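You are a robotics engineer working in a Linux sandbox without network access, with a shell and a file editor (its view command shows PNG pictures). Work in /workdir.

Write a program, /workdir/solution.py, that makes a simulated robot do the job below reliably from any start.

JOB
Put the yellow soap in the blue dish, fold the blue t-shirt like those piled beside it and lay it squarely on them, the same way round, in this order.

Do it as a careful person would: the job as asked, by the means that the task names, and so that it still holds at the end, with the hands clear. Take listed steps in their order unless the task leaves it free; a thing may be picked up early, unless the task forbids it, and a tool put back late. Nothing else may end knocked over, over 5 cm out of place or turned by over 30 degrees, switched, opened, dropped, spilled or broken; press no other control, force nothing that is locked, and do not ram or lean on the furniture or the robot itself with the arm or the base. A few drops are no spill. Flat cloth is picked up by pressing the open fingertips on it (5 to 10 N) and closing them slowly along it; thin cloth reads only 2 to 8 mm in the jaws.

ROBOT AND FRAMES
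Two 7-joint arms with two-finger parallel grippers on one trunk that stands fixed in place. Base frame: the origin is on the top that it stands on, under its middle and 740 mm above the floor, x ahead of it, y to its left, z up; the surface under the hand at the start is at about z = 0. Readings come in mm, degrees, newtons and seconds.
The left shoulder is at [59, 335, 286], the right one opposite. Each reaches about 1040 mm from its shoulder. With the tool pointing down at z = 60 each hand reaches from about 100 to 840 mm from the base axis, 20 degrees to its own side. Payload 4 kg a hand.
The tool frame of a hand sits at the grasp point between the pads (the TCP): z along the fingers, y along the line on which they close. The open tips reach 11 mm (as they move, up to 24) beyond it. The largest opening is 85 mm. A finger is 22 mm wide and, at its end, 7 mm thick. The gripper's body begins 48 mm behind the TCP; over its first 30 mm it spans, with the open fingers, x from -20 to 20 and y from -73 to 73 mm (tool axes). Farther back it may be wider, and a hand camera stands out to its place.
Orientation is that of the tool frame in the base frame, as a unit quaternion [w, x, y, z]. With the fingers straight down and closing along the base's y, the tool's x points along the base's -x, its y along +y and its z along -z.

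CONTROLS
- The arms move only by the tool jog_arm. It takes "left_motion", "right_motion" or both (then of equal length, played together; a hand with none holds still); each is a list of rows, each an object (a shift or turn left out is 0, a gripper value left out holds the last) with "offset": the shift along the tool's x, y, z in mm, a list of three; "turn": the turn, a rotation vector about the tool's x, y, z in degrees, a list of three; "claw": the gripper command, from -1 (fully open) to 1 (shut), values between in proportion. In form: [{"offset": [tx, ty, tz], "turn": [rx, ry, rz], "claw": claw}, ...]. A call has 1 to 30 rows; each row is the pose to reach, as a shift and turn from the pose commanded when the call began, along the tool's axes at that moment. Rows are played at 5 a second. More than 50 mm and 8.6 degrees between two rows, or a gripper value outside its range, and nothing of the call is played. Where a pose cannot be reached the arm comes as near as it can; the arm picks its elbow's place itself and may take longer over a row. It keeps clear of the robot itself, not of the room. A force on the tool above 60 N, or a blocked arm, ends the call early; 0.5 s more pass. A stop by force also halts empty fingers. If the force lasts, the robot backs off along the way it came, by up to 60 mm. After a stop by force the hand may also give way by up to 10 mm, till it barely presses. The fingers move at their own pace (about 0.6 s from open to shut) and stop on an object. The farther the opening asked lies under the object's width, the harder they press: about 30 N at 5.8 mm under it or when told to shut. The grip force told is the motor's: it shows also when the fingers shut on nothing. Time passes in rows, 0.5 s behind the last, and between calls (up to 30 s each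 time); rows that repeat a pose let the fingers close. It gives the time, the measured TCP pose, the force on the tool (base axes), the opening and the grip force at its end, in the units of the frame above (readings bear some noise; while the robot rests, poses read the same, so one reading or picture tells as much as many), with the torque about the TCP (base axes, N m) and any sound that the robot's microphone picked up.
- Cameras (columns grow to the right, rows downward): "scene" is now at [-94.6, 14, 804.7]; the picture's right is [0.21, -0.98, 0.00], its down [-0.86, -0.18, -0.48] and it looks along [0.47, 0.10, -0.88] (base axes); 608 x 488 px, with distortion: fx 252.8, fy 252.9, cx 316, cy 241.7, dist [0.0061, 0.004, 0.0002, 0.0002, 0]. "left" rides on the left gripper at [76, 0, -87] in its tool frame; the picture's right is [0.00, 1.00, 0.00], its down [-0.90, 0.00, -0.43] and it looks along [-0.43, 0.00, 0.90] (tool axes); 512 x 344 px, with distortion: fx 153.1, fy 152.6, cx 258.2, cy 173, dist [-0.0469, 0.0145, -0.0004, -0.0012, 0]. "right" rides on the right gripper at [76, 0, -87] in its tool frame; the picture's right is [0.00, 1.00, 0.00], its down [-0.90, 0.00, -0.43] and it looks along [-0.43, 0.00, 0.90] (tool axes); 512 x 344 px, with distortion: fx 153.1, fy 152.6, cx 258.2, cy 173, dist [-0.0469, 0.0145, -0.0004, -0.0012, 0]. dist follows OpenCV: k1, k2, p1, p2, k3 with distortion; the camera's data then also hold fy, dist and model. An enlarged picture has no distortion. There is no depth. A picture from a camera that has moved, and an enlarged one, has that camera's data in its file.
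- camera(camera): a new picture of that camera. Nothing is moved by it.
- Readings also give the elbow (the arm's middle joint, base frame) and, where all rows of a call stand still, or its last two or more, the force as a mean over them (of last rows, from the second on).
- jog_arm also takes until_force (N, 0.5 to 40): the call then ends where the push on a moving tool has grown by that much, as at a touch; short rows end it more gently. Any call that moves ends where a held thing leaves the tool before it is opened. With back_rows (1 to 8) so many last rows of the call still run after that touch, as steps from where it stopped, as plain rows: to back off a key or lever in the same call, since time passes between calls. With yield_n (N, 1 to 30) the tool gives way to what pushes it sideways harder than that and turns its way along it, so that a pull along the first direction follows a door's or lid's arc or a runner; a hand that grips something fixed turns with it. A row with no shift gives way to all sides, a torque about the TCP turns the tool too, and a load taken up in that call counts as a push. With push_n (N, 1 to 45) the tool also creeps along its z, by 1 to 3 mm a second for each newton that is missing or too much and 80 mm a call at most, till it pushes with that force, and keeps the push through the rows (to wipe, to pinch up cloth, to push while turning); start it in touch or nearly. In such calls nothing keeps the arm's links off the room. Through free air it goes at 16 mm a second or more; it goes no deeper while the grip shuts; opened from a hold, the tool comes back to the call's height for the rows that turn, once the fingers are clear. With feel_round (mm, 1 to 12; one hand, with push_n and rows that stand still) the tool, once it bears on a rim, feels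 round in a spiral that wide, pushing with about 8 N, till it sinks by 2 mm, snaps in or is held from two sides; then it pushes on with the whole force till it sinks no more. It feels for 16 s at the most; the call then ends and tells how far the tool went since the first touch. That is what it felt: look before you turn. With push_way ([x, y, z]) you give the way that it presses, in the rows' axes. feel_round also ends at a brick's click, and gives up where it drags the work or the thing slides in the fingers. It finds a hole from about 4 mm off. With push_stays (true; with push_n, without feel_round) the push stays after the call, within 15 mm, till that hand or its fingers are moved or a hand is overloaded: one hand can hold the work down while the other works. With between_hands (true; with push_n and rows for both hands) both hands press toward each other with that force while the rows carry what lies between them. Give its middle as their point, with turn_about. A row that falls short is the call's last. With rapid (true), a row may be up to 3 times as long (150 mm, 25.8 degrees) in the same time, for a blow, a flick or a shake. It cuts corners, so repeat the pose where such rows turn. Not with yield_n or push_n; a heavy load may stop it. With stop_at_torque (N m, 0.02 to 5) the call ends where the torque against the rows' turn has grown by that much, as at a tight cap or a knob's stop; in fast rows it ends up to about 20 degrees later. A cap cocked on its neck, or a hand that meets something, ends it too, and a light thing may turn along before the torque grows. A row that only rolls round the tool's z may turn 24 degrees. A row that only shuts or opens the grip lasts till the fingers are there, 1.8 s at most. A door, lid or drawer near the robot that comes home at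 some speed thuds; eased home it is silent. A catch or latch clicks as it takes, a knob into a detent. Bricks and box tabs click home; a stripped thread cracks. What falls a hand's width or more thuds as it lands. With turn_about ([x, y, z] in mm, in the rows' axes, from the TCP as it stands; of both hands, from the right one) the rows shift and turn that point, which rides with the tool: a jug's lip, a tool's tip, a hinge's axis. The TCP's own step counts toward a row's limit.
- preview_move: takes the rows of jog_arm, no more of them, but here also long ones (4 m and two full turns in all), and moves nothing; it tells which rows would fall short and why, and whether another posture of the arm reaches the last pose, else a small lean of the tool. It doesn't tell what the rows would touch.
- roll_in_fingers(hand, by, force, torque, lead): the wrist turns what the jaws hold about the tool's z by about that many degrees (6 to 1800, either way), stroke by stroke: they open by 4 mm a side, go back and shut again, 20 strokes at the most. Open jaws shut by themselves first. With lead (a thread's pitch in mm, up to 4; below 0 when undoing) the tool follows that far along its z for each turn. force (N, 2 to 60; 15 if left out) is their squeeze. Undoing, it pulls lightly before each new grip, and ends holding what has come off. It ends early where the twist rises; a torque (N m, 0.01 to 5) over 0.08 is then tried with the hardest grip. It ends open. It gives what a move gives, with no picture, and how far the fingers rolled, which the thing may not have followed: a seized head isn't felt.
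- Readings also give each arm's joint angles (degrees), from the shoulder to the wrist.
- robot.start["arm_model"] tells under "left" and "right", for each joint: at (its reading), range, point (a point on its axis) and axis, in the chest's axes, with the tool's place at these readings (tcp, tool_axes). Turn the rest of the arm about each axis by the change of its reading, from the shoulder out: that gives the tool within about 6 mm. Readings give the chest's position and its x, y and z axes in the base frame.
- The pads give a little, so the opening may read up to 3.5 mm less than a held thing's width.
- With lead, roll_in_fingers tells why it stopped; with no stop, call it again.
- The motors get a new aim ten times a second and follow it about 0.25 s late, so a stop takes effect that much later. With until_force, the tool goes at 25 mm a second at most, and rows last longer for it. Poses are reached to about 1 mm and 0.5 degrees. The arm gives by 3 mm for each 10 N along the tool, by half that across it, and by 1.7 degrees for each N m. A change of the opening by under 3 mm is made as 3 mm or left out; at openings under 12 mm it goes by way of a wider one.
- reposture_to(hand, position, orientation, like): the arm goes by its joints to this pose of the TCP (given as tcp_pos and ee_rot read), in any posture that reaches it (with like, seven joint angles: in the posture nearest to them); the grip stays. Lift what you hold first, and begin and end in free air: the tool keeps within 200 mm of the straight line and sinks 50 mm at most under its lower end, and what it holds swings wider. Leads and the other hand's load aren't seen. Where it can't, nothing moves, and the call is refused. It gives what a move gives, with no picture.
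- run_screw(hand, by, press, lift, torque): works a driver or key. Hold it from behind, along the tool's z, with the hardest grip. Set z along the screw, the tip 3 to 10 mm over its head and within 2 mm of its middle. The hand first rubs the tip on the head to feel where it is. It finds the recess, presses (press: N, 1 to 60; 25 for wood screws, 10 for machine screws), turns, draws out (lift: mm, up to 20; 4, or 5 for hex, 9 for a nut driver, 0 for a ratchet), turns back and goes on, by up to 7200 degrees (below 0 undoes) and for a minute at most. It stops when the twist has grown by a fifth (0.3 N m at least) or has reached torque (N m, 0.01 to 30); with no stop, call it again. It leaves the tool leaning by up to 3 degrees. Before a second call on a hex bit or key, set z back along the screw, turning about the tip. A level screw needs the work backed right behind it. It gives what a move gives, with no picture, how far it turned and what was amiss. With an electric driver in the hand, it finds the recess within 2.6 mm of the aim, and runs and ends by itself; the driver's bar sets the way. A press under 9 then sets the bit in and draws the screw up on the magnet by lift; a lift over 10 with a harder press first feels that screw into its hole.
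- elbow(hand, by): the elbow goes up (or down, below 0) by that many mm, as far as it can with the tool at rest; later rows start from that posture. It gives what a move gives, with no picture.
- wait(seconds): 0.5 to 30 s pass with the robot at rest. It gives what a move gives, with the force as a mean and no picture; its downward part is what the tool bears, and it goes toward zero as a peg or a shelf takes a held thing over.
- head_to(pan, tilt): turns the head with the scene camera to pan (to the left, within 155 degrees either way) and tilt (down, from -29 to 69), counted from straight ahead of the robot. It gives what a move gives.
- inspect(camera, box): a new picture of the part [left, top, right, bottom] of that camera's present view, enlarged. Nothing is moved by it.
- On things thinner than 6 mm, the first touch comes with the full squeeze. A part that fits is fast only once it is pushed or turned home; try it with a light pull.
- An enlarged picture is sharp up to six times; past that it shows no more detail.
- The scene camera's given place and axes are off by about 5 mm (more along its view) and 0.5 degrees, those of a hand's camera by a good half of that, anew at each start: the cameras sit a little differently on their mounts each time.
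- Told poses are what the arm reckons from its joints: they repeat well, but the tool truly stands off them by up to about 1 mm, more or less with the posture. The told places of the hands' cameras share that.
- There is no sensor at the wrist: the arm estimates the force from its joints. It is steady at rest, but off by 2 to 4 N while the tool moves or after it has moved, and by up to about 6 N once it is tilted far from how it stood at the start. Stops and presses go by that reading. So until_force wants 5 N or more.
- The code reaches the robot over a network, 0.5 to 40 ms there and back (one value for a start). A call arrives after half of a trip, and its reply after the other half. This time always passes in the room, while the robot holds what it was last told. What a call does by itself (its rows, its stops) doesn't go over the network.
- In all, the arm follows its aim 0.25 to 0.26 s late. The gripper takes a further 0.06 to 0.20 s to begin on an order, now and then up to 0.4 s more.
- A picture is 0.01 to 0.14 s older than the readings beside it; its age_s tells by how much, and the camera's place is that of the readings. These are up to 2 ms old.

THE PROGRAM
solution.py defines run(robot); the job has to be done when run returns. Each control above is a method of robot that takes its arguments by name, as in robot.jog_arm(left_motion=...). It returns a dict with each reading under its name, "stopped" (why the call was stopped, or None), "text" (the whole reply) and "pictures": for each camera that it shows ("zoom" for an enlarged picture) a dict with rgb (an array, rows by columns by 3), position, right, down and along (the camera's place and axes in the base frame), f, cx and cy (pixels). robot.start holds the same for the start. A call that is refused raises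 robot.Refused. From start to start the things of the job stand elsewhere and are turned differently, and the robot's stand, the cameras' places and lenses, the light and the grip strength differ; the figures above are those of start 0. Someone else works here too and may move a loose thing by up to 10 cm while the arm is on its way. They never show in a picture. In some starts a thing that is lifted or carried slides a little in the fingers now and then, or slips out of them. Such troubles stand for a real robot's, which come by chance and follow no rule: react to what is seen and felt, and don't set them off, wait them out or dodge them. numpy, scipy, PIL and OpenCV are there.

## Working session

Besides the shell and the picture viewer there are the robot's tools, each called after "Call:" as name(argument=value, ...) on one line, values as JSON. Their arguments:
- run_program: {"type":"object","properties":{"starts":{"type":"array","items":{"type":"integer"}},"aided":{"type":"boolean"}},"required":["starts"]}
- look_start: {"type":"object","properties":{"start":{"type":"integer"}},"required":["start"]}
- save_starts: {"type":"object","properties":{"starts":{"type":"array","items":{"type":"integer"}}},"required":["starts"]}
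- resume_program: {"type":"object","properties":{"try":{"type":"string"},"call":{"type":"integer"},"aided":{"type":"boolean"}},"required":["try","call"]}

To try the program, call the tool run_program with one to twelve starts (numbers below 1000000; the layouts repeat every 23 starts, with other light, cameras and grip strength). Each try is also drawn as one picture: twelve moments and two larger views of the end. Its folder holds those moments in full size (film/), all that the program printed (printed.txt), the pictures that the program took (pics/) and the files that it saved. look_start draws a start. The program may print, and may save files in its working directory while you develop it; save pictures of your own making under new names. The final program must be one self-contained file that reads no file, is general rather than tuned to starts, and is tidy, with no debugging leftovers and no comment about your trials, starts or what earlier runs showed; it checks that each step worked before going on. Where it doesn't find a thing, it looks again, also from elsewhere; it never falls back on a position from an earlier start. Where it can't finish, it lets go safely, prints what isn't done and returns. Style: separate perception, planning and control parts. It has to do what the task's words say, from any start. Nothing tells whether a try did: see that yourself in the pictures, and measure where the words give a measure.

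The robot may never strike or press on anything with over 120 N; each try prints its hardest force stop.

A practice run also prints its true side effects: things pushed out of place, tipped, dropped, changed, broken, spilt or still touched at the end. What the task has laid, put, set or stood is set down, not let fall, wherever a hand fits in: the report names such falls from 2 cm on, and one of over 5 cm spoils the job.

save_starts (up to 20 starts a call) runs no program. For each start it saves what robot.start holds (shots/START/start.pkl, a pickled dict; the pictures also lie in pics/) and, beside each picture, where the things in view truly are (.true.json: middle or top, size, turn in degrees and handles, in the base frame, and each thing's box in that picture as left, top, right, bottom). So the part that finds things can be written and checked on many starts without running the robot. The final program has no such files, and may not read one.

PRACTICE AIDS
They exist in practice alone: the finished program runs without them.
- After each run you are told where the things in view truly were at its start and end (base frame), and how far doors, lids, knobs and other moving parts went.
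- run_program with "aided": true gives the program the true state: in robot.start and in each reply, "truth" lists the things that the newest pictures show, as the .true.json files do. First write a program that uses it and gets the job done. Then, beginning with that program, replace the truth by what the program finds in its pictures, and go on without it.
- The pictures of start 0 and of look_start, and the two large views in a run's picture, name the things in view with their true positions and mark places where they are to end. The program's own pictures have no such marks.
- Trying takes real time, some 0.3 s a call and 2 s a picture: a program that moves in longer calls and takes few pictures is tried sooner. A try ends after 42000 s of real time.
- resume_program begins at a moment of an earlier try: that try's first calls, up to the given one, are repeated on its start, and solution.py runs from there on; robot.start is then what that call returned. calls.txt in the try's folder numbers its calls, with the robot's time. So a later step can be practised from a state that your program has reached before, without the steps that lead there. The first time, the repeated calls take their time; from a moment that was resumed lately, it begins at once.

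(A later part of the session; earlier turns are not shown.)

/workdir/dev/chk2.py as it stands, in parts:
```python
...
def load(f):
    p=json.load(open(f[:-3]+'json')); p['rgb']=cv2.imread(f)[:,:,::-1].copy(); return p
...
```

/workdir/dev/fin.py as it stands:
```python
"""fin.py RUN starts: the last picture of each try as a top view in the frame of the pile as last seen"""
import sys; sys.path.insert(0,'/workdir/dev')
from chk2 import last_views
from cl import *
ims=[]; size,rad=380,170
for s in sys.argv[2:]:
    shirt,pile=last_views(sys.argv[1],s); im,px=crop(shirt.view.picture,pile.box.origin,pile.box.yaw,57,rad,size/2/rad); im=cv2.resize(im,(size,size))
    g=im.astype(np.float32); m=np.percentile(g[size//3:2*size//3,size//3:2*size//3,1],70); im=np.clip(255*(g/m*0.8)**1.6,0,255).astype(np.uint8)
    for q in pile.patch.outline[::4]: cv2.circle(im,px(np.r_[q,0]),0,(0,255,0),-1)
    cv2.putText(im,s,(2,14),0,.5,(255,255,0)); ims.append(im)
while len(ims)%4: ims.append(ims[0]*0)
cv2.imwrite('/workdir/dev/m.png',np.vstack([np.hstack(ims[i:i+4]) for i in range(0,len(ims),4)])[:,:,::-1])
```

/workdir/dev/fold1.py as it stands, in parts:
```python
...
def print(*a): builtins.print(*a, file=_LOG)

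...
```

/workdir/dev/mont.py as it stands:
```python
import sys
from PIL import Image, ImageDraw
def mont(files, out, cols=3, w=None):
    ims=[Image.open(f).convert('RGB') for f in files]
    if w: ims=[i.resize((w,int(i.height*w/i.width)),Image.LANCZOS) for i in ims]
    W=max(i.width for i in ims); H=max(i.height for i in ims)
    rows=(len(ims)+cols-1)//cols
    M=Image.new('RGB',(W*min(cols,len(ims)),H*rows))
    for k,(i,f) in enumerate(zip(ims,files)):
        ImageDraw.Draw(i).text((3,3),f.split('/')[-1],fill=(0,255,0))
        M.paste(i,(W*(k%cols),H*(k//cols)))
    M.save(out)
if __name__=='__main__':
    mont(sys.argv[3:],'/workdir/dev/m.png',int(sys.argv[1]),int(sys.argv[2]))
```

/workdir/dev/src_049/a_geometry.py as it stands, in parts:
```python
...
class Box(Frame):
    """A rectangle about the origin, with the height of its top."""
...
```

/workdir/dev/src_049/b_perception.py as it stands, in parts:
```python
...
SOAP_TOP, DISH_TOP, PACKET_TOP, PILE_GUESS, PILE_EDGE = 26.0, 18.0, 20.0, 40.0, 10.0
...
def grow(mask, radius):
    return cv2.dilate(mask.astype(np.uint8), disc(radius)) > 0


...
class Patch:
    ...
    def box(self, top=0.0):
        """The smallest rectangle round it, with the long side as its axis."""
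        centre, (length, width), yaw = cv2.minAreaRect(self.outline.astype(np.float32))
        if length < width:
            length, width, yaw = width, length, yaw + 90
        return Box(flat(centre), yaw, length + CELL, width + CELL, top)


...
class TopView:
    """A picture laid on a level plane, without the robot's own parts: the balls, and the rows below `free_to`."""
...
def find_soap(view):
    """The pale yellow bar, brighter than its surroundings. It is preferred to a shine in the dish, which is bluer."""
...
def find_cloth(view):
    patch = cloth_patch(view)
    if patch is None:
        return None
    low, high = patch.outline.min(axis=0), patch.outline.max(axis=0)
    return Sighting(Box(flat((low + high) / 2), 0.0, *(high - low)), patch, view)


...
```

```bash
cd /workdir; python dev/chk2.py 049 248 249 251 252 253 254 255 256 257 258; python dev/fin.py 049 248 249 251 252 253 254 255 256 257 258; cp dev/m.png dev/final_049.png
```

```text
248 pile [243, 220] low [-9, 5] high [9, -1] size [18, -6] fit [252, 206] [12, -9] yaw -1 stick 6 None
249 pile [236, 214] low [-8, 0] high [7, 2] size [15, 2] fit [240, 205] [7, -4] yaw 0 stick 7 None
251 pile [236, 214] low [-6, -3] high [6, 2] size [12, 5] fit [239, 212] [6, 3] yaw -2 stick 5 None
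252 pile [236, 213] low [-6, -2] high [1, -3] size [7, -1] fit [236, 198] [2, -11] yaw 2 stick 7 None
253 pile [236, 216] low [-7, -8] high [7, 3] size [14, 12] fit [237, 215] [5, 4] yaw 0 stick 8 None
254 pile [238, 215] low [-7, -9] high [5, -7] size [12, 2] fit [237, 198] [2, -12] yaw 6 stick 12 None
255 pile [236, 213] low [-4, -1] high [8, -1] size [12, 0] fit [239, 203] [7, -5] yaw 0 stick 5 None
256 pile [243, 218] low [-11, -8] high [2, 1] size [13, 9] fit [245, 214] [6, 1] yaw 2 stick 7 None
257 pile [237, 213] low [-2, 11] high [7, 2] size [9, -9] fit [236, 196] [2, -13] yaw 0 stick 4 None
258 pile [235, 215] low [-8, 3] high [7, -6] size [15, -9] fit [236, 195] [4, -15] yaw -2 stick 9 None
```

View /workdir/dev/final_049.png

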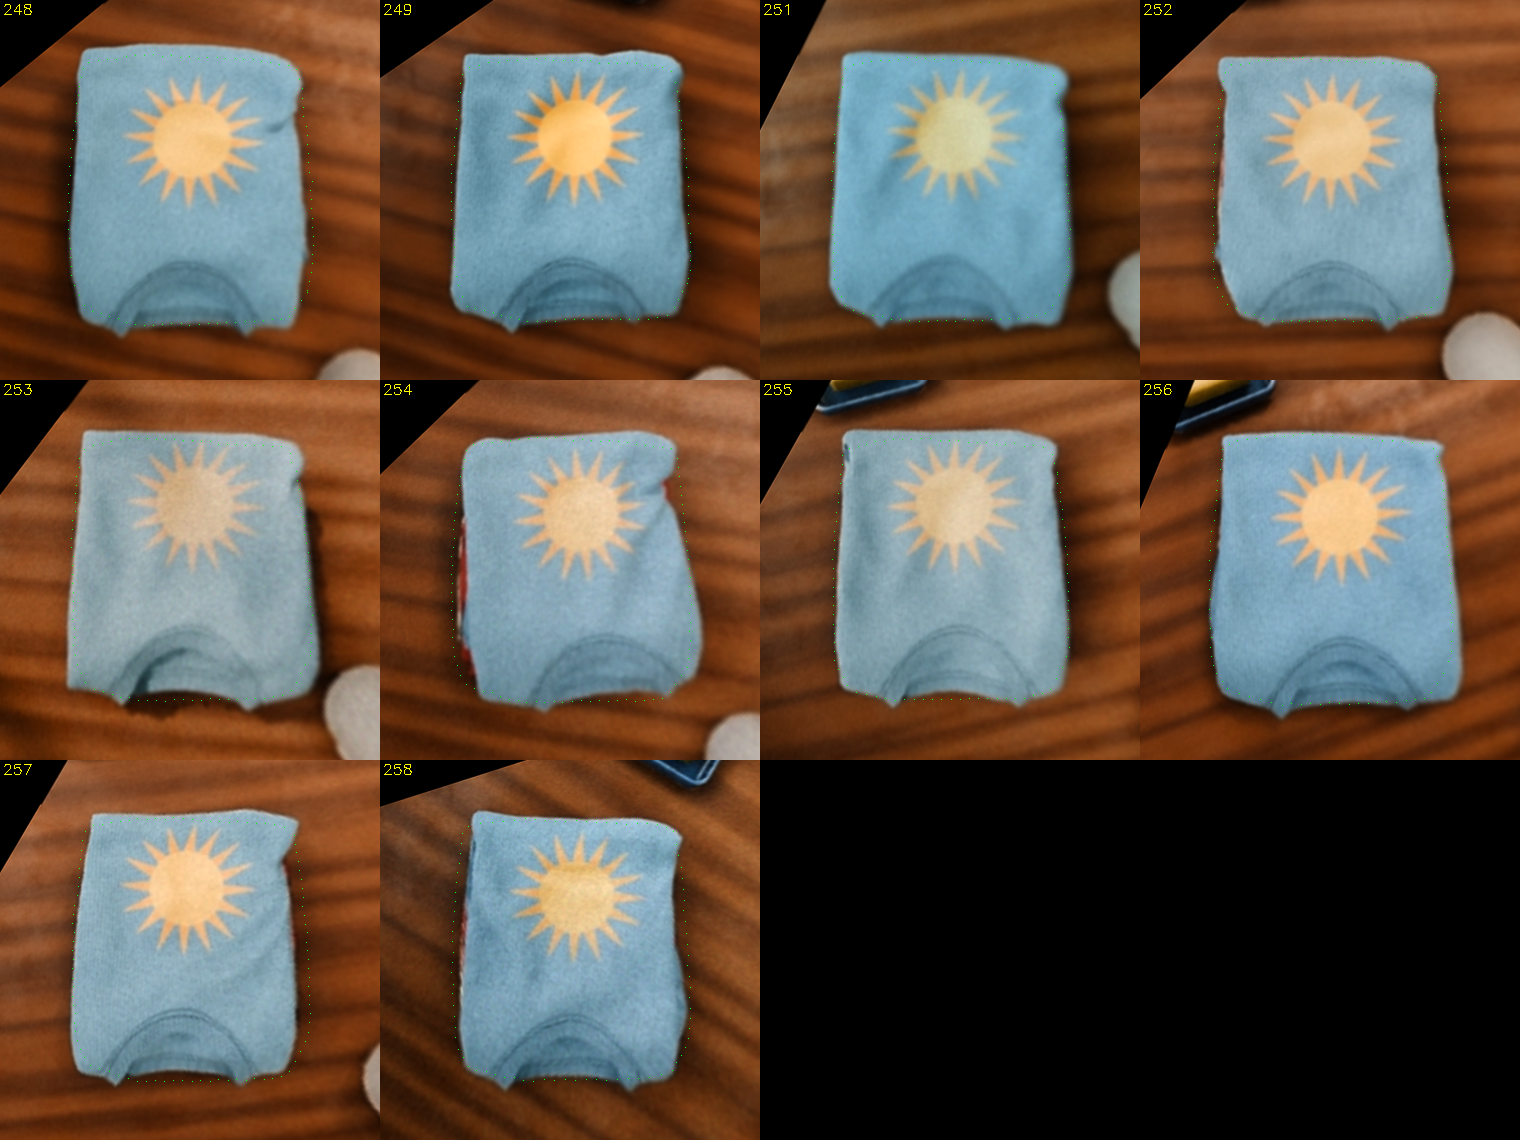

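```bash
cd /workdir; python dev/mont.py 3 512 runs/049_start250/pics/0{54,58,60}_left.png runs/049_start259/pics/0{54,56,58}_left.png runs/049_start251/pics/05*_left.png
```

```text
(no output)
```

View /workdir/dev/m.png

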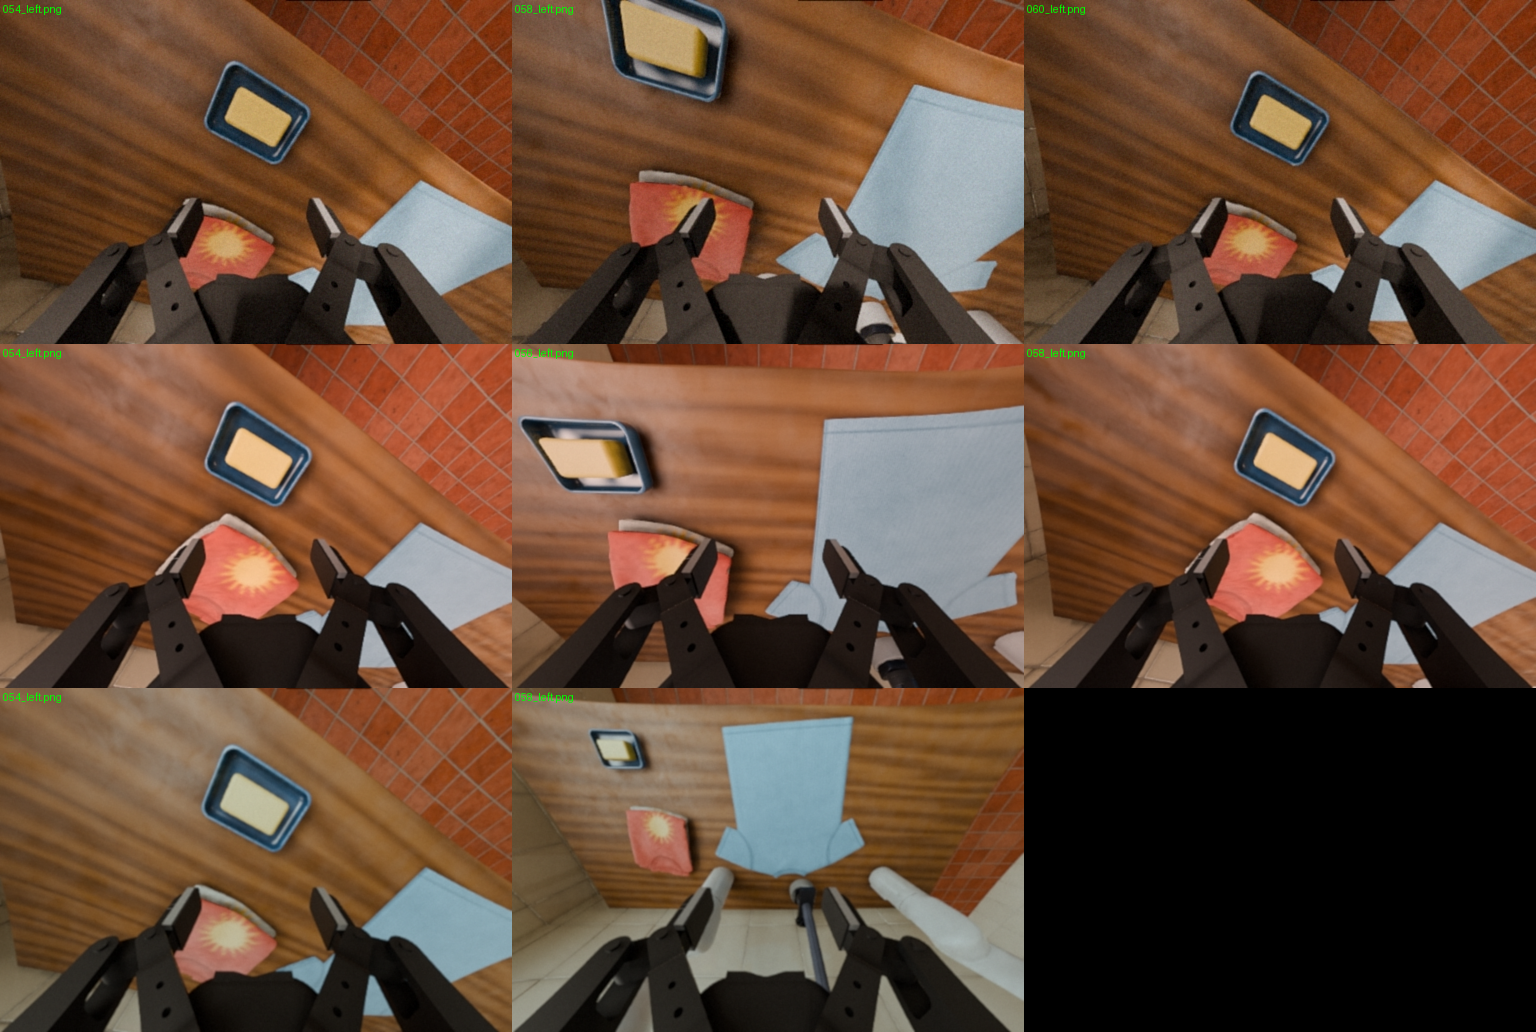

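```bash
cd /workdir; cat dev/pl.py; cat dev/extra.py | head -30; ls runs | cut -d_ -f1 | uniq -c | awk '{printf "%s:%s ",$2,$1}'; ls shots | sort -n | tr '\n' ' '; ls runs/049_start250; du -sh runs; df -h /workdir | tail -1; nproc
```

```text
import pickle, sys, time, json, glob
exec(open('/workdir/src/a_geometry.py').read()+open('/workdir/src/b_perception.py').read())
def load(png):
    p=json.load(open(png[:-4]+'.json')); p['rgb']=cv2.imread(png)[:,:,::-1].copy()
    for k in ('position','right','down','along'): p[k]=np.array(p[k],float)
    return p
def sh(s):
    if s is None: return 'None'
    b=s.box; return '(%.0f %.0f y%.0f %.0fx%.0f%s)'%(b.origin[0],b.origin[1],b.yaw,b.length,b.width,'' if s.patch.whole else '*')
def topimg(v): return np.clip(np.dstack([v.blue,v.green,v.red])*v.seen[...,None],0,255).astype(np.uint8)

Box.corners = lambda s: np.array([s.point(a * s.length / 2, b * s.width / 2) for a, b in ((1, 1), (1, -1), (-1, -1), (-1, 1))])
003:1 004:1 005:1 006:4 007:12 008:1 009:1 010:12 011:8 012:12 013:12 014:1 015:1 016:12 017:12 018:4 019:12 020:12 021:12 022:12 023:12 024:12 025:12 026:1 027:12 029:12 030:12 031:12 032:1 033:1 034:1 035:1 036:1 037:1 038:1 039:12 040:12 041:12 042:1 043:1 044:1 045:1 046:1 047:1 048:1 049:12 0 1 2 3 4 5 6 7 8 9 10 11 12 13 14 15 16 17 18 19 36 63 65 69 73 74 97 106 109 120 132 143 calls.txt
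film
film.png
pics
printed.txt
solution.py
2.1G	runs
/dev/vda        252G  3.8G   78G   5% /
2
```

```bash
cd /workdir; cat > dev/why.py <<'E'
import sys; sys.path.insert(0,'/workdir/dev')
from chk2 import *
for s,n in ((250,'054'),(250,'060'),(259,'054'),(259,'058'),(251,'054'),(250,'040'),(259,'040')):
    v=TopView(load(f'/workdir/runs/049_start{s}/pics/{n}_left.png'),[],SOAP_TOP)
    c={'040':{250:(452,440),259:(500,337)}}.get(n,{}).get(s,(496,570))
    m=(np.linalg.norm(v.cells-c,axis=-1)<18)
    print(s,n,'soap greenness',np.round(np.percentile(v.greenness[m],[5,50,95]),2),'blueness',np.round(np.percentile(v.blueness[m],[5,50,95]),2),'green',round(np.median(v.green[m])),'| view',np.round([np.median(v.greenness[v.seen]),np.median(v.blueness[v.seen]),np.median(v.green[v.seen])],2),find_soap(v) is not None)
E
python dev/why.py
```

```text
250 054 soap greenness [-0.2  -0.19 -0.18] blueness [-0.68 -0.66 -0.64] green 169 | view [-0.49 -1.13 68.37] False
250 060 soap greenness [-0.19 -0.19 -0.18] blueness [-0.68 -0.66 -0.64] green 166 | view [-0.49 -1.14 66.22] False
259 054 soap greenness [-0.2 -0.2 -0.2] blueness [-0.52 -0.5  -0.49] green 199 | view [-0.51 -1.03 89.72] False
259 058 soap greenness [-0.2 -0.2 -0.2] blueness [-0.52 -0.5  -0.49] green 191 | view [-0.52 -1.04 85.75] False
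251 054 soap greenness [-0.02 -0.01 -0.  ] blueness [-0.23 -0.18 -0.16] green 194 | view [-0.34 -0.85 92.96] True
250 040 soap greenness [-0.2  -0.17 -0.16] blueness [-0.74 -0.59 -0.56] green 180 | view [-0.42 -0.86 93.68] True
259 040 soap greenness [-0.19 -0.18 -0.17] blueness [-0.43 -0.42 -0.4 ] green 196 | view [ -0.29  -0.47 128.58] True
```

```bash
cd /workdir; cat > dev/colours.py <<'E'
"""colours.py: log colour ratios of the things in the left camera's pictures, per start -> /tmp/colours.pkl"""
import sys; sys.path.insert(0,'/workdir/dev')
from chk2 import *
import os
from multiprocessing import Pool
def truth(s):
    T={}
    for c in ['scene','left','right']:
        f=f'/workdir/shots/{s%23}/pics/000_{c}.true.json'
        if os.path.exists(f):
            for t in json.load(open(f))['things']: T[t['name']]=t
    return T
def rgb(v,m): 
    m=m&v.seen
    return np.array([np.median(v.red[m]),np.median(v.green[m]),np.median(v.blue[m])]) if m.sum()>20 else None
def one(d):
    s=int(d.split('start')[-1]); out=[]
    for f in sorted(glob.glob(d+'/pics/*left.png')+glob.glob(d+'/pics/*right.png')):
        p=load(f)
        if 'dist' not in p or abs(p['along'][2])<0.8: continue
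        v=TopView(p,[],20); im=p['rgb'].astype(float)+4
        if not v.seen.any(): continue
        x,y=v.cells[...,0],v.cells[...,1]
        row=dict(run=d.split('/')[-1][:3],s=s,f=f,cam=f[-9:-4].strip('_'),pos=np.array(p['position']),view=rgb(v,v.seen),body=np.median(im[295:340,225:290].reshape(-1,3),axis=0))
        row['table']=rgb(v,(x>0)&(x<580)&(y>-700)&(y<800)&(v.blueness<np.percentile(v.blueness[v.seen],50)))
        row['indish']=rgb(v,np.linalg.norm(v.cells-[495,570],axis=-1)<14)
        row['dishfloor']=rgb(v,(np.abs(x-495)<30)&(np.abs(np.abs(y-570)-36)<4))
        row['shirt']=rgb(v,(np.abs(x-400)<60)&(np.abs(y-20)<50))
        out.append(row)
    return out
if __name__=='__main__':
    ds=[d for d in sorted(glob.glob('/workdir/runs/*_start*')) if d.split('/')[-1][:3] in '023 024 025 027 029 030 031 039 040 041 049'.split()]
    with Pool(2) as P: R=sum(P.map(one,ds),[])
    pickle.dump(R,open('/tmp/colours.pkl','wb')); print(len(ds),len(R))
E
time python dev/colours.py
```

```text
132 1793
real	1m23.489s
user	2m32.800s
sys	0m6.601s
```

```bash
cd /workdir; cat > dev/colours2.py <<'E'
import pickle, numpy as np, collections
np.set_printoptions(precision=2,suppress=True,linewidth=200)
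R=pickle.load(open('/tmp/colours.pkl','rb')); by=collections.defaultdict(list)
for r in R: by[r['run'],r['s']].append(r)
lr=lambda c: np.log(c[1:]/c[0]) if c is not None else np.full(2,np.nan)
rows=[]
for k,L in by.items():
    L=[r for r in L if r['cam']=='left']
    first=[r for r in L if '/000_' not in r['f']][0]   # the first lookout
    soap=[r for r in L if r['indish'] is not None and lr(r['indish'])[1]<0.05 and np.linalg.norm(r['pos'][:2]-[495,570])<60 and r['pos'][2]<260]
    dish=[r for r in L if r['indish'] is not None and lr(r['indish'])[1]>0.05 and np.linalg.norm(r['pos'][:2]-[495,570])<60 and r['pos'][2]<260]
    shirt=[r for r in L if r['shirt'] is not None and r['pos'][2]>500 and abs(r['pos'][1])<200 and r['shirt'][1]>r['table'][1]]
    g=lambda X,n: lr(X[0][n]) if X else np.full(2,np.nan)
    rows.append([k[1],*lr(first['table']),*lr(first['body']),first['body'][1],first['table'][1],*g(soap,'indish'),*g(soap,'table'),*g(dish,'indish'),*g(shirt,'shirt'),*g(shirt,'table'),*g(shirt,'body')])
A=np.array(rows); names='s tabG tabB bodyG bodyB bodyV tabV soapG soapB stabG stabB dishG dishB shirtG shirtB htabG htabB hbodyG hbodyB'.split()
for i,n in enumerate(names): print(f'{n:8}',np.nanpercentile(A[:,i],[0,5,50,95,100]),'sd %.3f'%np.nanstd(A[:,i]),'n',np.isfinite(A[:,i]).sum())
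I={n:i for i,n in enumerate(names)}
def reg(y,xs):
    ok=np.isfinite(A[:,[I[n] for n in [y,*xs]]]).all(1); X=np.c_[np.ones(ok.sum()),A[ok][:,[I[n] for n in xs]]]; c=np.linalg.lstsq(X,A[ok,I[y]],rcond=None)[0]; e=A[ok,I[y]]-X@c; print(y,xs,c,'resid sd %.3f'%e.std(),'range',np.array([e.min(),e.max()]))
for y in 'soapG shirtG dishG'.split():
    for xs in (['tabG'],['bodyG'],['tabG','tabB'],['stabG'],['htabG']): reg(y,xs)
for y in 'soapB shirtB dishB'.split():
    for xs in (['tabB'],['bodyB'],['tabG','tabB'],['htabB'],['hbodyB']): reg(y,xs)
print(A[np.argsort(A[:,I['soapG']])[:8]][:,[0,1,2,3,4,7,8,13,14]]); print(A[np.argsort(A[:,I['shirtG']])[:8]][:,[0,1,2,3,4,7,8,13,14]])
E
python dev/colours2.py
```

```text
s        [  0.    15.   211.5  254.25 259.  ] sd 84.529 n 96
tabG     [-0.56 -0.53 -0.44 -0.38 -0.34] sd 0.047 n 96
tabB     [-1.26 -1.17 -0.93 -0.78 -0.72] sd 0.120 n 96
bodyG    [-0.19 -0.18 -0.12 -0.05 -0.03] sd 0.039 n 96
bodyB    [-0.36 -0.35 -0.25 -0.11 -0.05] sd 0.074 n 96
bodyV    [31. 36. 51. 75. 89.] sd 12.912 n 96
tabV     [ 67.44  72.18  98.9  115.09 125.64] sd 12.835 n 96
soapG    [-0.2  -0.18 -0.1  -0.05 -0.  ] sd 0.037 n 94
soapB    [-0.66 -0.56 -0.3  -0.17 -0.14] sd 0.111 n 94
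stabG    [-0.55 -0.52 -0.44 -0.37 -0.35] sd 0.041 n 94
stabB    [-1.42 -1.29 -1.03 -0.9  -0.79] sd 0.122 n 94
dishG    [0.16 0.25 0.34 0.5  0.51] sd 0.077 n 94
dishB    [0.27 0.4  0.53 0.73 0.75] sd 0.107 n 94
shirtG   [0.03 0.06 0.11 0.16 0.23] sd 0.031 n 94
shirtB   [0.04 0.09 0.17 0.23 0.31] sd 0.044 n 94
htabG    [-0.5  -0.49 -0.42 -0.33 -0.32] sd 0.044 n 94
htabB    [-1.11 -1.07 -0.87 -0.67 -0.61] sd 0.120 n 94
hbodyG   [-0.41 -0.29 -0.21 -0.14 -0.07] sd 0.052 n 94
hbodyB   [-0.76 -0.57 -0.43 -0.27 -0.19] sd 0.101 n 94
soapG ['tabG'] [0.18 0.63] resid sd 0.021 range [-0.05  0.08]
soapG ['bodyG'] [-0.05  0.48] resid sd 0.032 range [-0.08  0.1 ]
soapG ['tabG', 'tabB'] [0.18 0.5  0.06] resid sd 0.021 range [-0.05  0.08]
soapG ['stabG'] [0.26 0.81] resid sd 0.016 range [-0.03  0.07]
soapG ['htabG'] [0.15 0.6 ] resid sd 0.023 range [-0.05  0.09]
shirtG ['tabG'] [0.15 0.09] resid sd 0.030 range [-0.08  0.11]
shirtG ['bodyG'] [0.12 0.07] resid sd 0.031 range [-0.08  0.12]
shirtG ['tabG', 'tabB'] [ 0.16  0.48 -0.17] resid sd 0.029 range [-0.08  0.1 ]
shirtG ['stabG'] [0.19 0.18] resid sd 0.030 range [-0.08  0.11]
shirtG ['htabG'] [ 0.07 -0.1 ] resid sd 0.030 range [-0.08  0.12]
dishG ['tabG'] [ 0.07 -0.64] resid sd 0.071 range [-0.21  0.13]
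dishG ['bodyG'] [0.41 0.47] resid sd 0.075 range [-0.19  0.17]
dishG ['tabG', 'tabB'] [ 0.08 -0.16 -0.22] resid sd 0.069 range [-0.19  0.12]
dishG ['stabG'] [ 0.14 -0.48] resid sd 0.074 range [-0.17  0.17]
dishG ['htabG'] [ 0.21 -0.35] resid sd 0.075 range [-0.18  0.16]
soapB ['tabB'] [0.37 0.74] resid sd 0.066 range [-0.23  0.17]
soapB ['bodyB'] [-0.27  0.27] resid sd 0.110 range [-0.3  0.2]
soapB ['tabG', 'tabB'] [0.48 0.92 0.42] resid sd 0.062 range [-0.22  0.21]
soapB ['htabB'] [0.04 0.41] resid sd 0.093 range [-0.25  0.24]
soapB ['hbodyB'] [-0.24  0.2 ] resid sd 0.104 range [-0.31  0.19]
shirtB ['tabB'] [ 0.16 -0.01] resid sd 0.044 range [-0.12  0.15]
shirtB ['bodyB'] [0.18 0.06] resid sd 0.044 range [-0.12  0.14]
shirtB ['tabG', 'tabB'] [ 0.21  0.46 -0.16] resid sd 0.043 range [-0.12  0.13]
shirtB ['htabB'] [ 0.06 -0.12] resid sd 0.042 range [-0.11  0.13]
shirtB ['hbodyB'] [0.21 0.1 ] resid sd 0.043 range [-0.11  0.13]
dishB ['tabB'] [ 0.21 -0.34] resid sd 0.098 range [-0.25  0.16]
dishB ['bodyB'] [0.63 0.41] resid sd 0.102 range [-0.26  0.24]
dishB ['tabG', 'tabB'] [ 0.15 -0.51 -0.17] resid sd 0.097 range [-0.27  0.16]
dishB ['htabB'] [ 0.44 -0.11] resid sd 0.105 range [-0.25  0.2 ]
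dishB ['hbodyB'] [0.63 0.21] resid sd 0.104 range [-0.26  0.23]
[[259.    -0.55  -1.08  -0.19  -0.29  -0.2   -0.5     nan    nan]
 [250.    -0.5   -1.07  -0.17  -0.32  -0.19  -0.66    nan    nan]
 [243.    -0.56  -1.23  -0.11  -0.21  -0.18  -0.6    0.04   0.07]
 [241.    -0.54  -1.19  -0.13  -0.23  -0.18  -0.58   0.11   0.16]
 [ 65.    -0.52  -1.17  -0.18  -0.3   -0.18  -0.56   0.12   0.2 ]
 [ 65.    -0.52  -1.17  -0.18  -0.3   -0.18  -0.55   0.12   0.2 ]
 [ 65.    -0.52  -1.16  -0.18  -0.3   -0.18  -0.55   0.12   0.2 ]
 [205.    -0.53  -1.18  -0.14  -0.25  -0.17  -0.54   0.1    0.15]]
[[247.    -0.42  -0.86  -0.14  -0.26  -0.11  -0.29   0.03   0.04]
 [243.    -0.56  -1.23  -0.11  -0.21  -0.18  -0.6    0.04   0.07]
 [ 36.    -0.41  -0.79  -0.08  -0.13  -0.09  -0.28   0.05   0.07]
 [ 36.    -0.42  -0.79  -0.08  -0.13  -0.09  -0.28   0.05   0.07]
 [ 36.    -0.41  -0.79  -0.08  -0.13  -0.09  -0.28   0.05   0.07]
 [209.    -0.48  -0.98  -0.19  -0.33  -0.14  -0.35   0.06   0.11]
 [204.    -0.49  -0.85  -0.13  -0.25  -0.1   -0.28   0.07   0.11]
 [ 62.    -0.41  -0.84  -0.09  -0.15  -0.11  -0.33   0.07   0.11]]
```

Call:
save_starts(starts=[1000,1001,1002,1003,1004,1005,1006,1007,1008,1009,1010,1011,1012,1013,1014,1015,1016,1017,1018,1019])

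```text
shots/1000: start.pkl, pics/000_scene.true.json, pics/000_right.true.json, pics/000_left.true.json
shots/1001: start.pkl, pics/000_scene.true.json, pics/000_right.true.json, pics/000_left.true.json
shots/1002: start.pkl, pics/000_scene.true.json, pics/000_right.true.json, pics/000_left.true.json
shots/1003: start.pkl, pics/000_scene.true.json, pics/000_right.true.json, pics/000_left.true.json
shots/1004: start.pkl, pics/000_scene.true.json, pics/000_right.true.json, pics/000_left.true.json
shots/1005: start.pkl, pics/000_scene.true.json, pics/000_right.true.json, pics/000_left.true.json
shots/1006: start.pkl, pics/000_scene.true.json, pics/000_right.true.json, pics/000_left.true.json
shots/1007: start.pkl, pics/000_scene.true.json, pics/000_right.true.json, pics/000_left.true.json
shots/1008: start.pkl, pics/000_scene.true.json, pics/000_right.true.json, pics/000_left.true.json
shots/1009: start.pkl, pics/000_scene.true.json, pics/000_right.true.json, pics/000_left.true.json
shots/1010: start.pkl, pics/000_scene.true.json, pics/000_right.true.json, pics/000_left.true.json
shots/1011: start.pkl, pics/000_scene.true.json, pics/000_right.true.json, pics/000_left.true.json
shots/1012: start.pkl, pics/000_scene.true.json, pics/000_right.true.json, pics/000_left.true.json
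shots/1013: start.pkl, pics/000_scene.true.json, pics/000_right.true.json, pics/000_left.true.json
shots/1014: start.pkl, pics/000_scene.true.json, pics/000_right.true.json, pics/000_left.true.json
shots/1015: start.pkl, pics/000_scene.true.json, pics/000_right.true.json, pics/000_left.true.json
shots/1016: start.pkl, pics/000_scene.true.json, pics/000_right.true.json, pics/000_left.true.json
shots/1017: start.pkl, pics/000_scene.true.json, pics/000_right.true.json, pics/000_left.true.json
shots/1018: start.pkl, pics/000_scene.true.json, pics/000_right.true.json, pics/000_left.true.json
shots/1019: start.pkl, pics/000_scene.true.json, pics/000_right.true.json, pics/000_left.true.json
```

```bash
cd /workdir; ls shots/1000 shots/1000/pics; cat shots/1000/pics/000_left.true.json | head -c 1500; cat > dev/why.py <<'E'
import sys; sys.path.insert(0,'/workdir/dev')
from chk2 import *
for s,run in ((259,'049'),(250,'049'),(243,'041'),(247,'041'),(251,'049'),(256,'049')):
  for f in sorted(glob.glob(f'/workdir/runs/{run}_start{s}/pics/*t.png'))[2:]:
    v=TopView(load(f),[],3); x,y=v.cells[...,0],v.cells[...,1]; m=(np.abs(x-330)<170)&(np.abs(y-70)<140)&v.seen
    if m.mean()*len(m)**2>20000 and v.picture['position'][2]>480:
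        print(s,f[-13:],'shirt G',np.round(np.percentile(v.greenness[m],[1,10,50,90]),2),'B',np.round(np.percentile(v.blueness[m],[1,10,50,90]),2),find_cloth(v) is not None)
        if s not in (259,250): break
E
python dev/why.py
```

```text
shots/1000:
pics
start.pkl

shots/1000/pics:
000_left.json
000_left.png
000_left.true.json
000_right.json
000_right.png
000_right.true.json
000_scene.json
000_scene.png
000_scene.true.json
{"time_s": 0.0, "things": [{"name": "yellow soap", "centre": [480.0, 402.0, 15.0], "size": [45.0, 75.0, 30.0], "yaw": 113.0, "tilt": 0, "foot_top_z": [0.0, 30.0], "box": [171, 113, 207, 151]}, {"name": "stain soap dish", "top": [495.0, 570.0, 4.0], "size": [112.0, 82.0], "yaw": 90.0}, {"name": "blue t-shirt", "centre": [301.0, 69.0, 2.0], "corners": [[155.0, 334.0, 3.0], [193.0, -213.0, 3.0], [573.0, -94.0, 3.0], [547.0, 269.0, 2.0]], "top_z": 7.0, "own_corners": [[547.0, 269.0, 2.0], [573.0, -94.0, 3.0], [193.0, -213.0, 3.0], [155.0, 334.0, 3.0]], "lies_open": 1.0, "neck": [78.0, 54.0, 2.0], "box": [-31, -21, 148, 166]}, {"name": "blue dish", "centre": [495.0, 570.0, 11.0], "size": [120.0, 90.0, 22.0], "yaw": 90.0, "tilt": 0, "foot_top_z": [0.0, 22.0], "box": [236, 118, 289, 157]}, {"name": "folded red t-shirt", "centre": [252.0, 528.0, 31.0], "size": [215.0, 244.0, 21.0], "yaw": 95.0, "tilt": 0, "foot_top_z": [21.0, 41.0], "box": [175, 0, 303, 76]}, {"name": "folded white t-shirt", "centre": [250.0, 533.0, 10.0], "size": [215.0, 244.0, 21.0], "yaw": 92.0, "tilt": 0, "foot_top_z": [-2.0, 22.0], "box": [202, 0, 304, 81]}]}259 073_right.png shirt G [0.15 0.16 0.18 0.2 ] B [0.25 0.27 0.29 0.32] True
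259 /091_left.png shirt G [0.04 0.05 0.06 0.08] B [0.08 0.09 0.11 0.13] True
259 100_right.png shirt G [0.15 0.16 0.17 0.19] B [0.24 0.26 0.28 0.29] True
250 079_right.png shirt G [0.09 0.09 0.1  0.13] B [0.13 0.14 0.15 0.19] True
250 /097_left.png shirt G [0.08 0.08 0.1  0.12] B [0.12 0.13 0.14 0.18] True
250 106_right.png shirt G [0.09 0.09 0.1  0.13] B [0.13 0.13 0.14 0.18] True
243 /058_left.png shirt G [0.03 0.04 0.11 0.13] B [0.06 0.07 0.17 0.19] True
247 /059_left.png shirt G [0.03 0.03 0.04 0.05] B [0.03 0.04 0.05 0.06] True
251 /058_left.png shirt G [0.22 0.22 0.24 0.25] B [0.29 0.3  0.32 0.33] True
256 /059_left.png shirt G [0.12 0.13 0.14 0.15] B [0.19 0.2  0.21 0.23] True
```

```bash
cd /workdir; cat > dev/cases.py <<'E'
"""cases.py: labelled pictures of all runs, with colours relative to the table -> /tmp/cases.pkl"""
import sys; sys.path.insert(0,'/workdir/dev')
import glob, json, pickle
exec(open('/workdir/dev/src_049/a_geometry.py').read()+open('/workdir/dev/src_049/b_perception.py').read())
from multiprocessing import Pool
def load(f):
    p=json.load(open(f[:-3]+'json')); p['rgb']=cv2.imread(f)[:,:,::-1].copy(); return p
def one(d):
    out=[]; fs=[f for f in sorted(glob.glob(d+'/pics/*left.png')+glob.glob(d+'/pics/*right.png')) if '/000_' not in f]
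    for f in fs:
        p=load(f)
        if 'dist' not in p or abs(p['along'][2])<0.8: continue
        z=p['position'][2]; c=np.array(p['position'][:2]); kinds=[]
        if z<260: kinds=[('soap',find_soap,26,90),('dish',find_dish,18,90)]
        elif z<470: kinds=[('pile',find_pile,31,90),('cloth',find_cloth,57 if c[1]>350 else 12,120)]
        else: kinds=[('cloth',find_cloth,3,150),('soap',find_soap,26,400),('dish',find_dish,18,400),('pile',find_pile,31,400)]
        for name,find,h,near in kinds:
            v=TopView(p,[],h)
            try: s=find(v)
            except Failure: s=None
            if s is None and name=='soap' and d[-3:] in ('250','259') and np.linalg.norm(c-[495,570])<60 and int(f[-12:-9])>50:
                m=np.linalg.norm(v.cells-[497,569],axis=-1)<18; box=Box(np.array([497,569,0.]),0,75,45); area=75*45
            elif s is None or not s.patch.whole or np.linalg.norm(s.box.origin[:2]-c)>near: continue
            else: m,box,area=~grow(~s.patch.mask,6),s.box,s.patch.area
            wood=v.seen&(v.blueness<-0.5)&(v.redness<0.25)
            ring=grow(m,50)&~grow(m,22)&v.seen
            F=np.dstack([v.greenness,v.blueness,v.redness])
            out.append(dict(f=f,kind=name,h=h,z=z,box=(box.origin,box.yaw,box.length,box.width),area=area,wood=np.median(F[wood],axis=0),share=wood.sum()/v.seen.sum(),
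                            own=np.percentile(F[m],[5,50,95],axis=0),ring=np.percentile(F[ring],[50,90],axis=0)))
    return out
if __name__=='__main__':
    ds=[d for d in sorted(glob.glob('/workdir/runs/*_start*')) if d.split('/')[-1][:3] in '024 025 030 031 039 040 041 049'.split()]
    with Pool(2) as P: R=sum(P.map(one,ds),[])
    pickle.dump(R,open('/tmp/cases.pkl','wb')); print(len(ds),len(R))
E
time python dev/cases.py; cat > dev/cases2.py <<'E'
import pickle, numpy as np
np.set_printoptions(precision=2,suppress=True,linewidth=200)
R=pickle.load(open('/tmp/cases.pkl','rb')); P=lambda x: f"{np.percentile(x,[0,1,10,50,90,99,100])} sd {np.std(x):.3f}"
for kind in 'soap dish pile cloth'.split():
  for far in (0,1):
    L=[r for r in R if r['kind']==kind and (r['z']>470)==far]; print(kind,'far' if far else 'near',len(L),'wood share',P([r['share'] for r in L]))
    k={'soap':0,'pile':2,'cloth':0,'dish':1}[kind]
    print('   wood   ',P([r['wood'][k] for r in L]))
    print('   own    ',P([r['own'][1][k] for r in L]),'| rel',P([r['own'][1][k]-r['wood'][k] for r in L]))
    print('   own 5% ',P([r['own'][0][k] for r in L]),'| rel',P([r['own'][0][k]-r['wood'][k] for r in L]))
    print('   ring50 ',P([r['ring'][0][k] for r in L]),'| rel',P([r['ring'][0][k]-r['wood'][k] for r in L]))
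    print('   ring90 ',P([r['ring'][1][k] for r in L]),'| rel',P([r['ring'][1][k]-r['wood'][k] for r in L]))
E
python dev/cases2.py
```

```text
96 1327
soap near 230 wood share [0.29 0.35 0.42 0.64 0.9  0.94 0.95] sd 0.183
   wood    [-0.53 -0.51 -0.46 -0.39 -0.34 -0.31 -0.3 ] sd 0.049
   own     [-0.2  -0.2  -0.14 -0.09 -0.05 -0.    0.  ] sd 0.040 | rel [0.24 0.24 0.26 0.3  0.34 0.36 0.39] sd 0.028
   own 5%  [-0.2  -0.2  -0.15 -0.1  -0.06 -0.01 -0.  ] sd 0.039 | rel [0.23 0.24 0.26 0.3  0.33 0.35 0.39] sd 0.028
   ring50  [-0.49 -0.48 -0.44 -0.36 -0.3  -0.09 -0.08] sd 0.069 | rel [-0.04 -0.03 -0.01  0.02  0.08  0.4   0.42] sd 0.080
   ring90  [-0.44 -0.43 -0.34 -0.25  0.19  0.45  0.46] sd 0.235 | rel [-0.01  0.02  0.05  0.11  0.61  0.95  0.95] sd 0.264
soap far 78 wood share [0.48 0.5  0.55 0.68 0.72 0.77 0.77] sd 0.067
   wood    [-0.53 -0.52 -0.48 -0.42 -0.37 -0.35 -0.34] sd 0.044
   own     [-0.18 -0.17 -0.14 -0.09 -0.05 -0.   -0.  ] sd 0.034 | rel [0.28 0.28 0.3  0.33 0.39 0.46 0.47] sd 0.037
   own 5%  [-0.19 -0.18 -0.15 -0.1  -0.06 -0.02 -0.01] sd 0.034 | rel [0.27 0.27 0.29 0.32 0.37 0.45 0.45] sd 0.036
   ring50  [-0.49 -0.47 -0.43 -0.35 -0.29 -0.2  -0.16] sd 0.058 | rel [-0.02 -0.01  0.01  0.05  0.16  0.22  0.27] sd 0.061
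   ring90  [-0.44 -0.44 -0.37 -0.3   0.02  0.18  0.19] sd 0.148 | rel [0.02 0.02 0.05 0.1  0.44 0.66 0.7 ] sd 0.163
dish near 159 wood share [0.61 0.64 0.81 0.88 0.91 0.95 0.95] sd 0.053
   wood    [-1.24 -1.23 -1.13 -0.93 -0.84 -0.77 -0.72] sd 0.106
   own     [0.   0.02 0.09 0.46 0.7  0.78 0.83] sd 0.250 | rel [0.81 0.91 1.02 1.35 1.72 1.93 1.96] sd 0.273
   own 5%  [-0.69 -0.69 -0.54  0.08  0.45  0.52  0.53] sd 0.408 | rel [0.44 0.45 0.51 1.07 1.47 1.64 1.68] sd 0.405
   ring50  [-1.23 -1.2  -1.04 -0.83 -0.7  -0.57 -0.52] sd 0.145 | rel [-0.03 -0.02  0.02  0.1   0.19  0.23  0.34] sd 0.069
   ring90  [-1.04 -0.99 -0.79 -0.58 -0.46 -0.38 -0.37] sd 0.132 | rel [0.13 0.14 0.26 0.35 0.46 0.58 0.68] sd 0.088
dish far 74 wood share [0.44 0.45 0.55 0.67 0.72 0.77 0.77] sd 0.077
   wood    [-1.18 -1.18 -1.04 -0.86 -0.77 -0.72 -0.71] sd 0.109
   own     [0.1  0.11 0.33 0.46 0.61 0.69 0.7 ] sd 0.133 | rel [0.9  0.9  1.15 1.31 1.6  1.76 1.8 ] sd 0.196
   own 5%  [0.06 0.07 0.09 0.15 0.28 0.36 0.39] sd 0.079 | rel [0.79 0.81 0.9  1.01 1.29 1.4  1.45] sd 0.156
   ring50  [-1.16 -1.16 -0.93 -0.71 -0.53 -0.13  0.1 ] sd 0.192 | rel [-0.02 -0.    0.03  0.16  0.27  0.66  0.89] sd 0.134
   ring90  [-1.04 -0.97 -0.79 -0.56 -0.41  0.1   0.1 ] sd 0.226 | rel [0.07 0.09 0.16 0.29 0.5  0.96 1.  ] sd 0.191
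pile near 286 wood share [0.4  0.42 0.5  0.63 0.74 0.8  0.81] sd 0.095
   wood    [-0.31 -0.24 -0.18 -0.11 -0.06 -0.02 -0.01] sd 0.049
   own     [0.27 0.3  0.37 0.42 0.48 0.51 0.52] sd 0.043 | rel [0.38 0.42 0.47 0.53 0.62 0.7  0.77] sd 0.062
   own 5%  [-0.26 -0.22 -0.17 -0.09 -0.05  0.01  0.01] sd 0.047 | rel [-0.13 -0.09 -0.05  0.01  0.08  0.16  0.19] sd 0.053
   ring50  [-0.34 -0.31 -0.2  -0.12 -0.06 -0.02 -0.01] sd 0.058 | rel [-0.12 -0.1  -0.06 -0.01  0.03  0.07  0.13] sd 0.037
   ring90  [-0.23 -0.17 -0.07 -0.02  0.03  0.05  0.1 ] sd 0.045 | rel [0.01 0.02 0.05 0.09 0.14 0.2  0.25] sd 0.037
pile far 80 wood share [0.44 0.45 0.54 0.68 0.72 0.77 0.77] sd 0.072
   wood    [-0.2  -0.18 -0.15 -0.09 -0.05 -0.02  0.  ] sd 0.038
   own     [0.28 0.3  0.36 0.41 0.47 0.52 0.52] sd 0.046 | rel [0.4  0.41 0.43 0.5  0.59 0.62 0.63] sd 0.056
   own 5%  [-0.24 -0.23 -0.16 -0.08 -0.04 -0.01  0.02] sd 0.048 | rel [-0.12 -0.11 -0.05 -0.    0.05  0.12  0.13] sd 0.044
   ring50  [-0.33 -0.28 -0.22 -0.15 -0.07 -0.03 -0.03] sd 0.061 | rel [-0.15 -0.14 -0.1  -0.05  0.01  0.05  0.05] sd 0.045
   ring90  [-0.23 -0.16 -0.09 -0.03  0.03  0.06  0.06] sd 0.049 | rel [-0.03 -0.01  0.01  0.06  0.11  0.14  0.15] sd 0.039
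cloth near 210 wood share [0.48 0.49 0.58 0.7  0.78 0.83 0.85] sd 0.075
   wood    [-0.49 -0.49 -0.46 -0.4  -0.35 -0.31 -0.31] sd 0.039
   own     [0.03 0.05 0.1  0.13 0.17 0.23 0.26] sd 0.032 | rel [0.37 0.4  0.47 0.54 0.62 0.65 0.66] sd 0.055
   own 5%  [-0.17 -0.16 -0.12  0.09  0.13  0.16  0.22] sd 0.103 | rel [0.27 0.27 0.3  0.46 0.56 0.61 0.63] sd 0.099
   ring50  [-0.53 -0.51 -0.45 -0.39 -0.32 -0.28 -0.24] sd 0.053 | rel [-0.05 -0.04 -0.02  0.02  0.05  0.07  0.07] sd 0.026
   ring90  [-0.47 -0.45 -0.36 -0.29 -0.21 -0.18 -0.17] sd 0.057 | rel [0.02 0.03 0.06 0.12 0.16 0.19 0.2 ] sd 0.037
cloth far 210 wood share [0.35 0.38 0.46 0.57 0.7  0.76 0.77] sd 0.091
   wood    [-0.47 -0.47 -0.44 -0.39 -0.35 -0.32 -0.32] sd 0.037
   own     [0.04 0.05 0.1  0.13 0.16 0.24 0.26] sd 0.031 | rel [0.37 0.39 0.46 0.52 0.59 0.65 0.65] sd 0.053
   own 5%  [0.02 0.03 0.07 0.1  0.13 0.21 0.22] sd 0.030 | rel [0.35 0.36 0.43 0.49 0.56 0.61 0.61] sd 0.053
   ring50  [-0.46 -0.46 -0.43 -0.37 -0.31 -0.27 -0.26] sd 0.045 | rel [-0.04 -0.03  0.    0.02  0.05  0.07  0.07] sd 0.019
   ring90  [-0.4  -0.38 -0.33 -0.27 -0.21 -0.18 -0.17] sd 0.048 | rel [0.02 0.03 0.09 0.12 0.16 0.2  0.2 ] sd 0.031
real	3m45.667s
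user	6m47.363s
sys	0m13.007s
```

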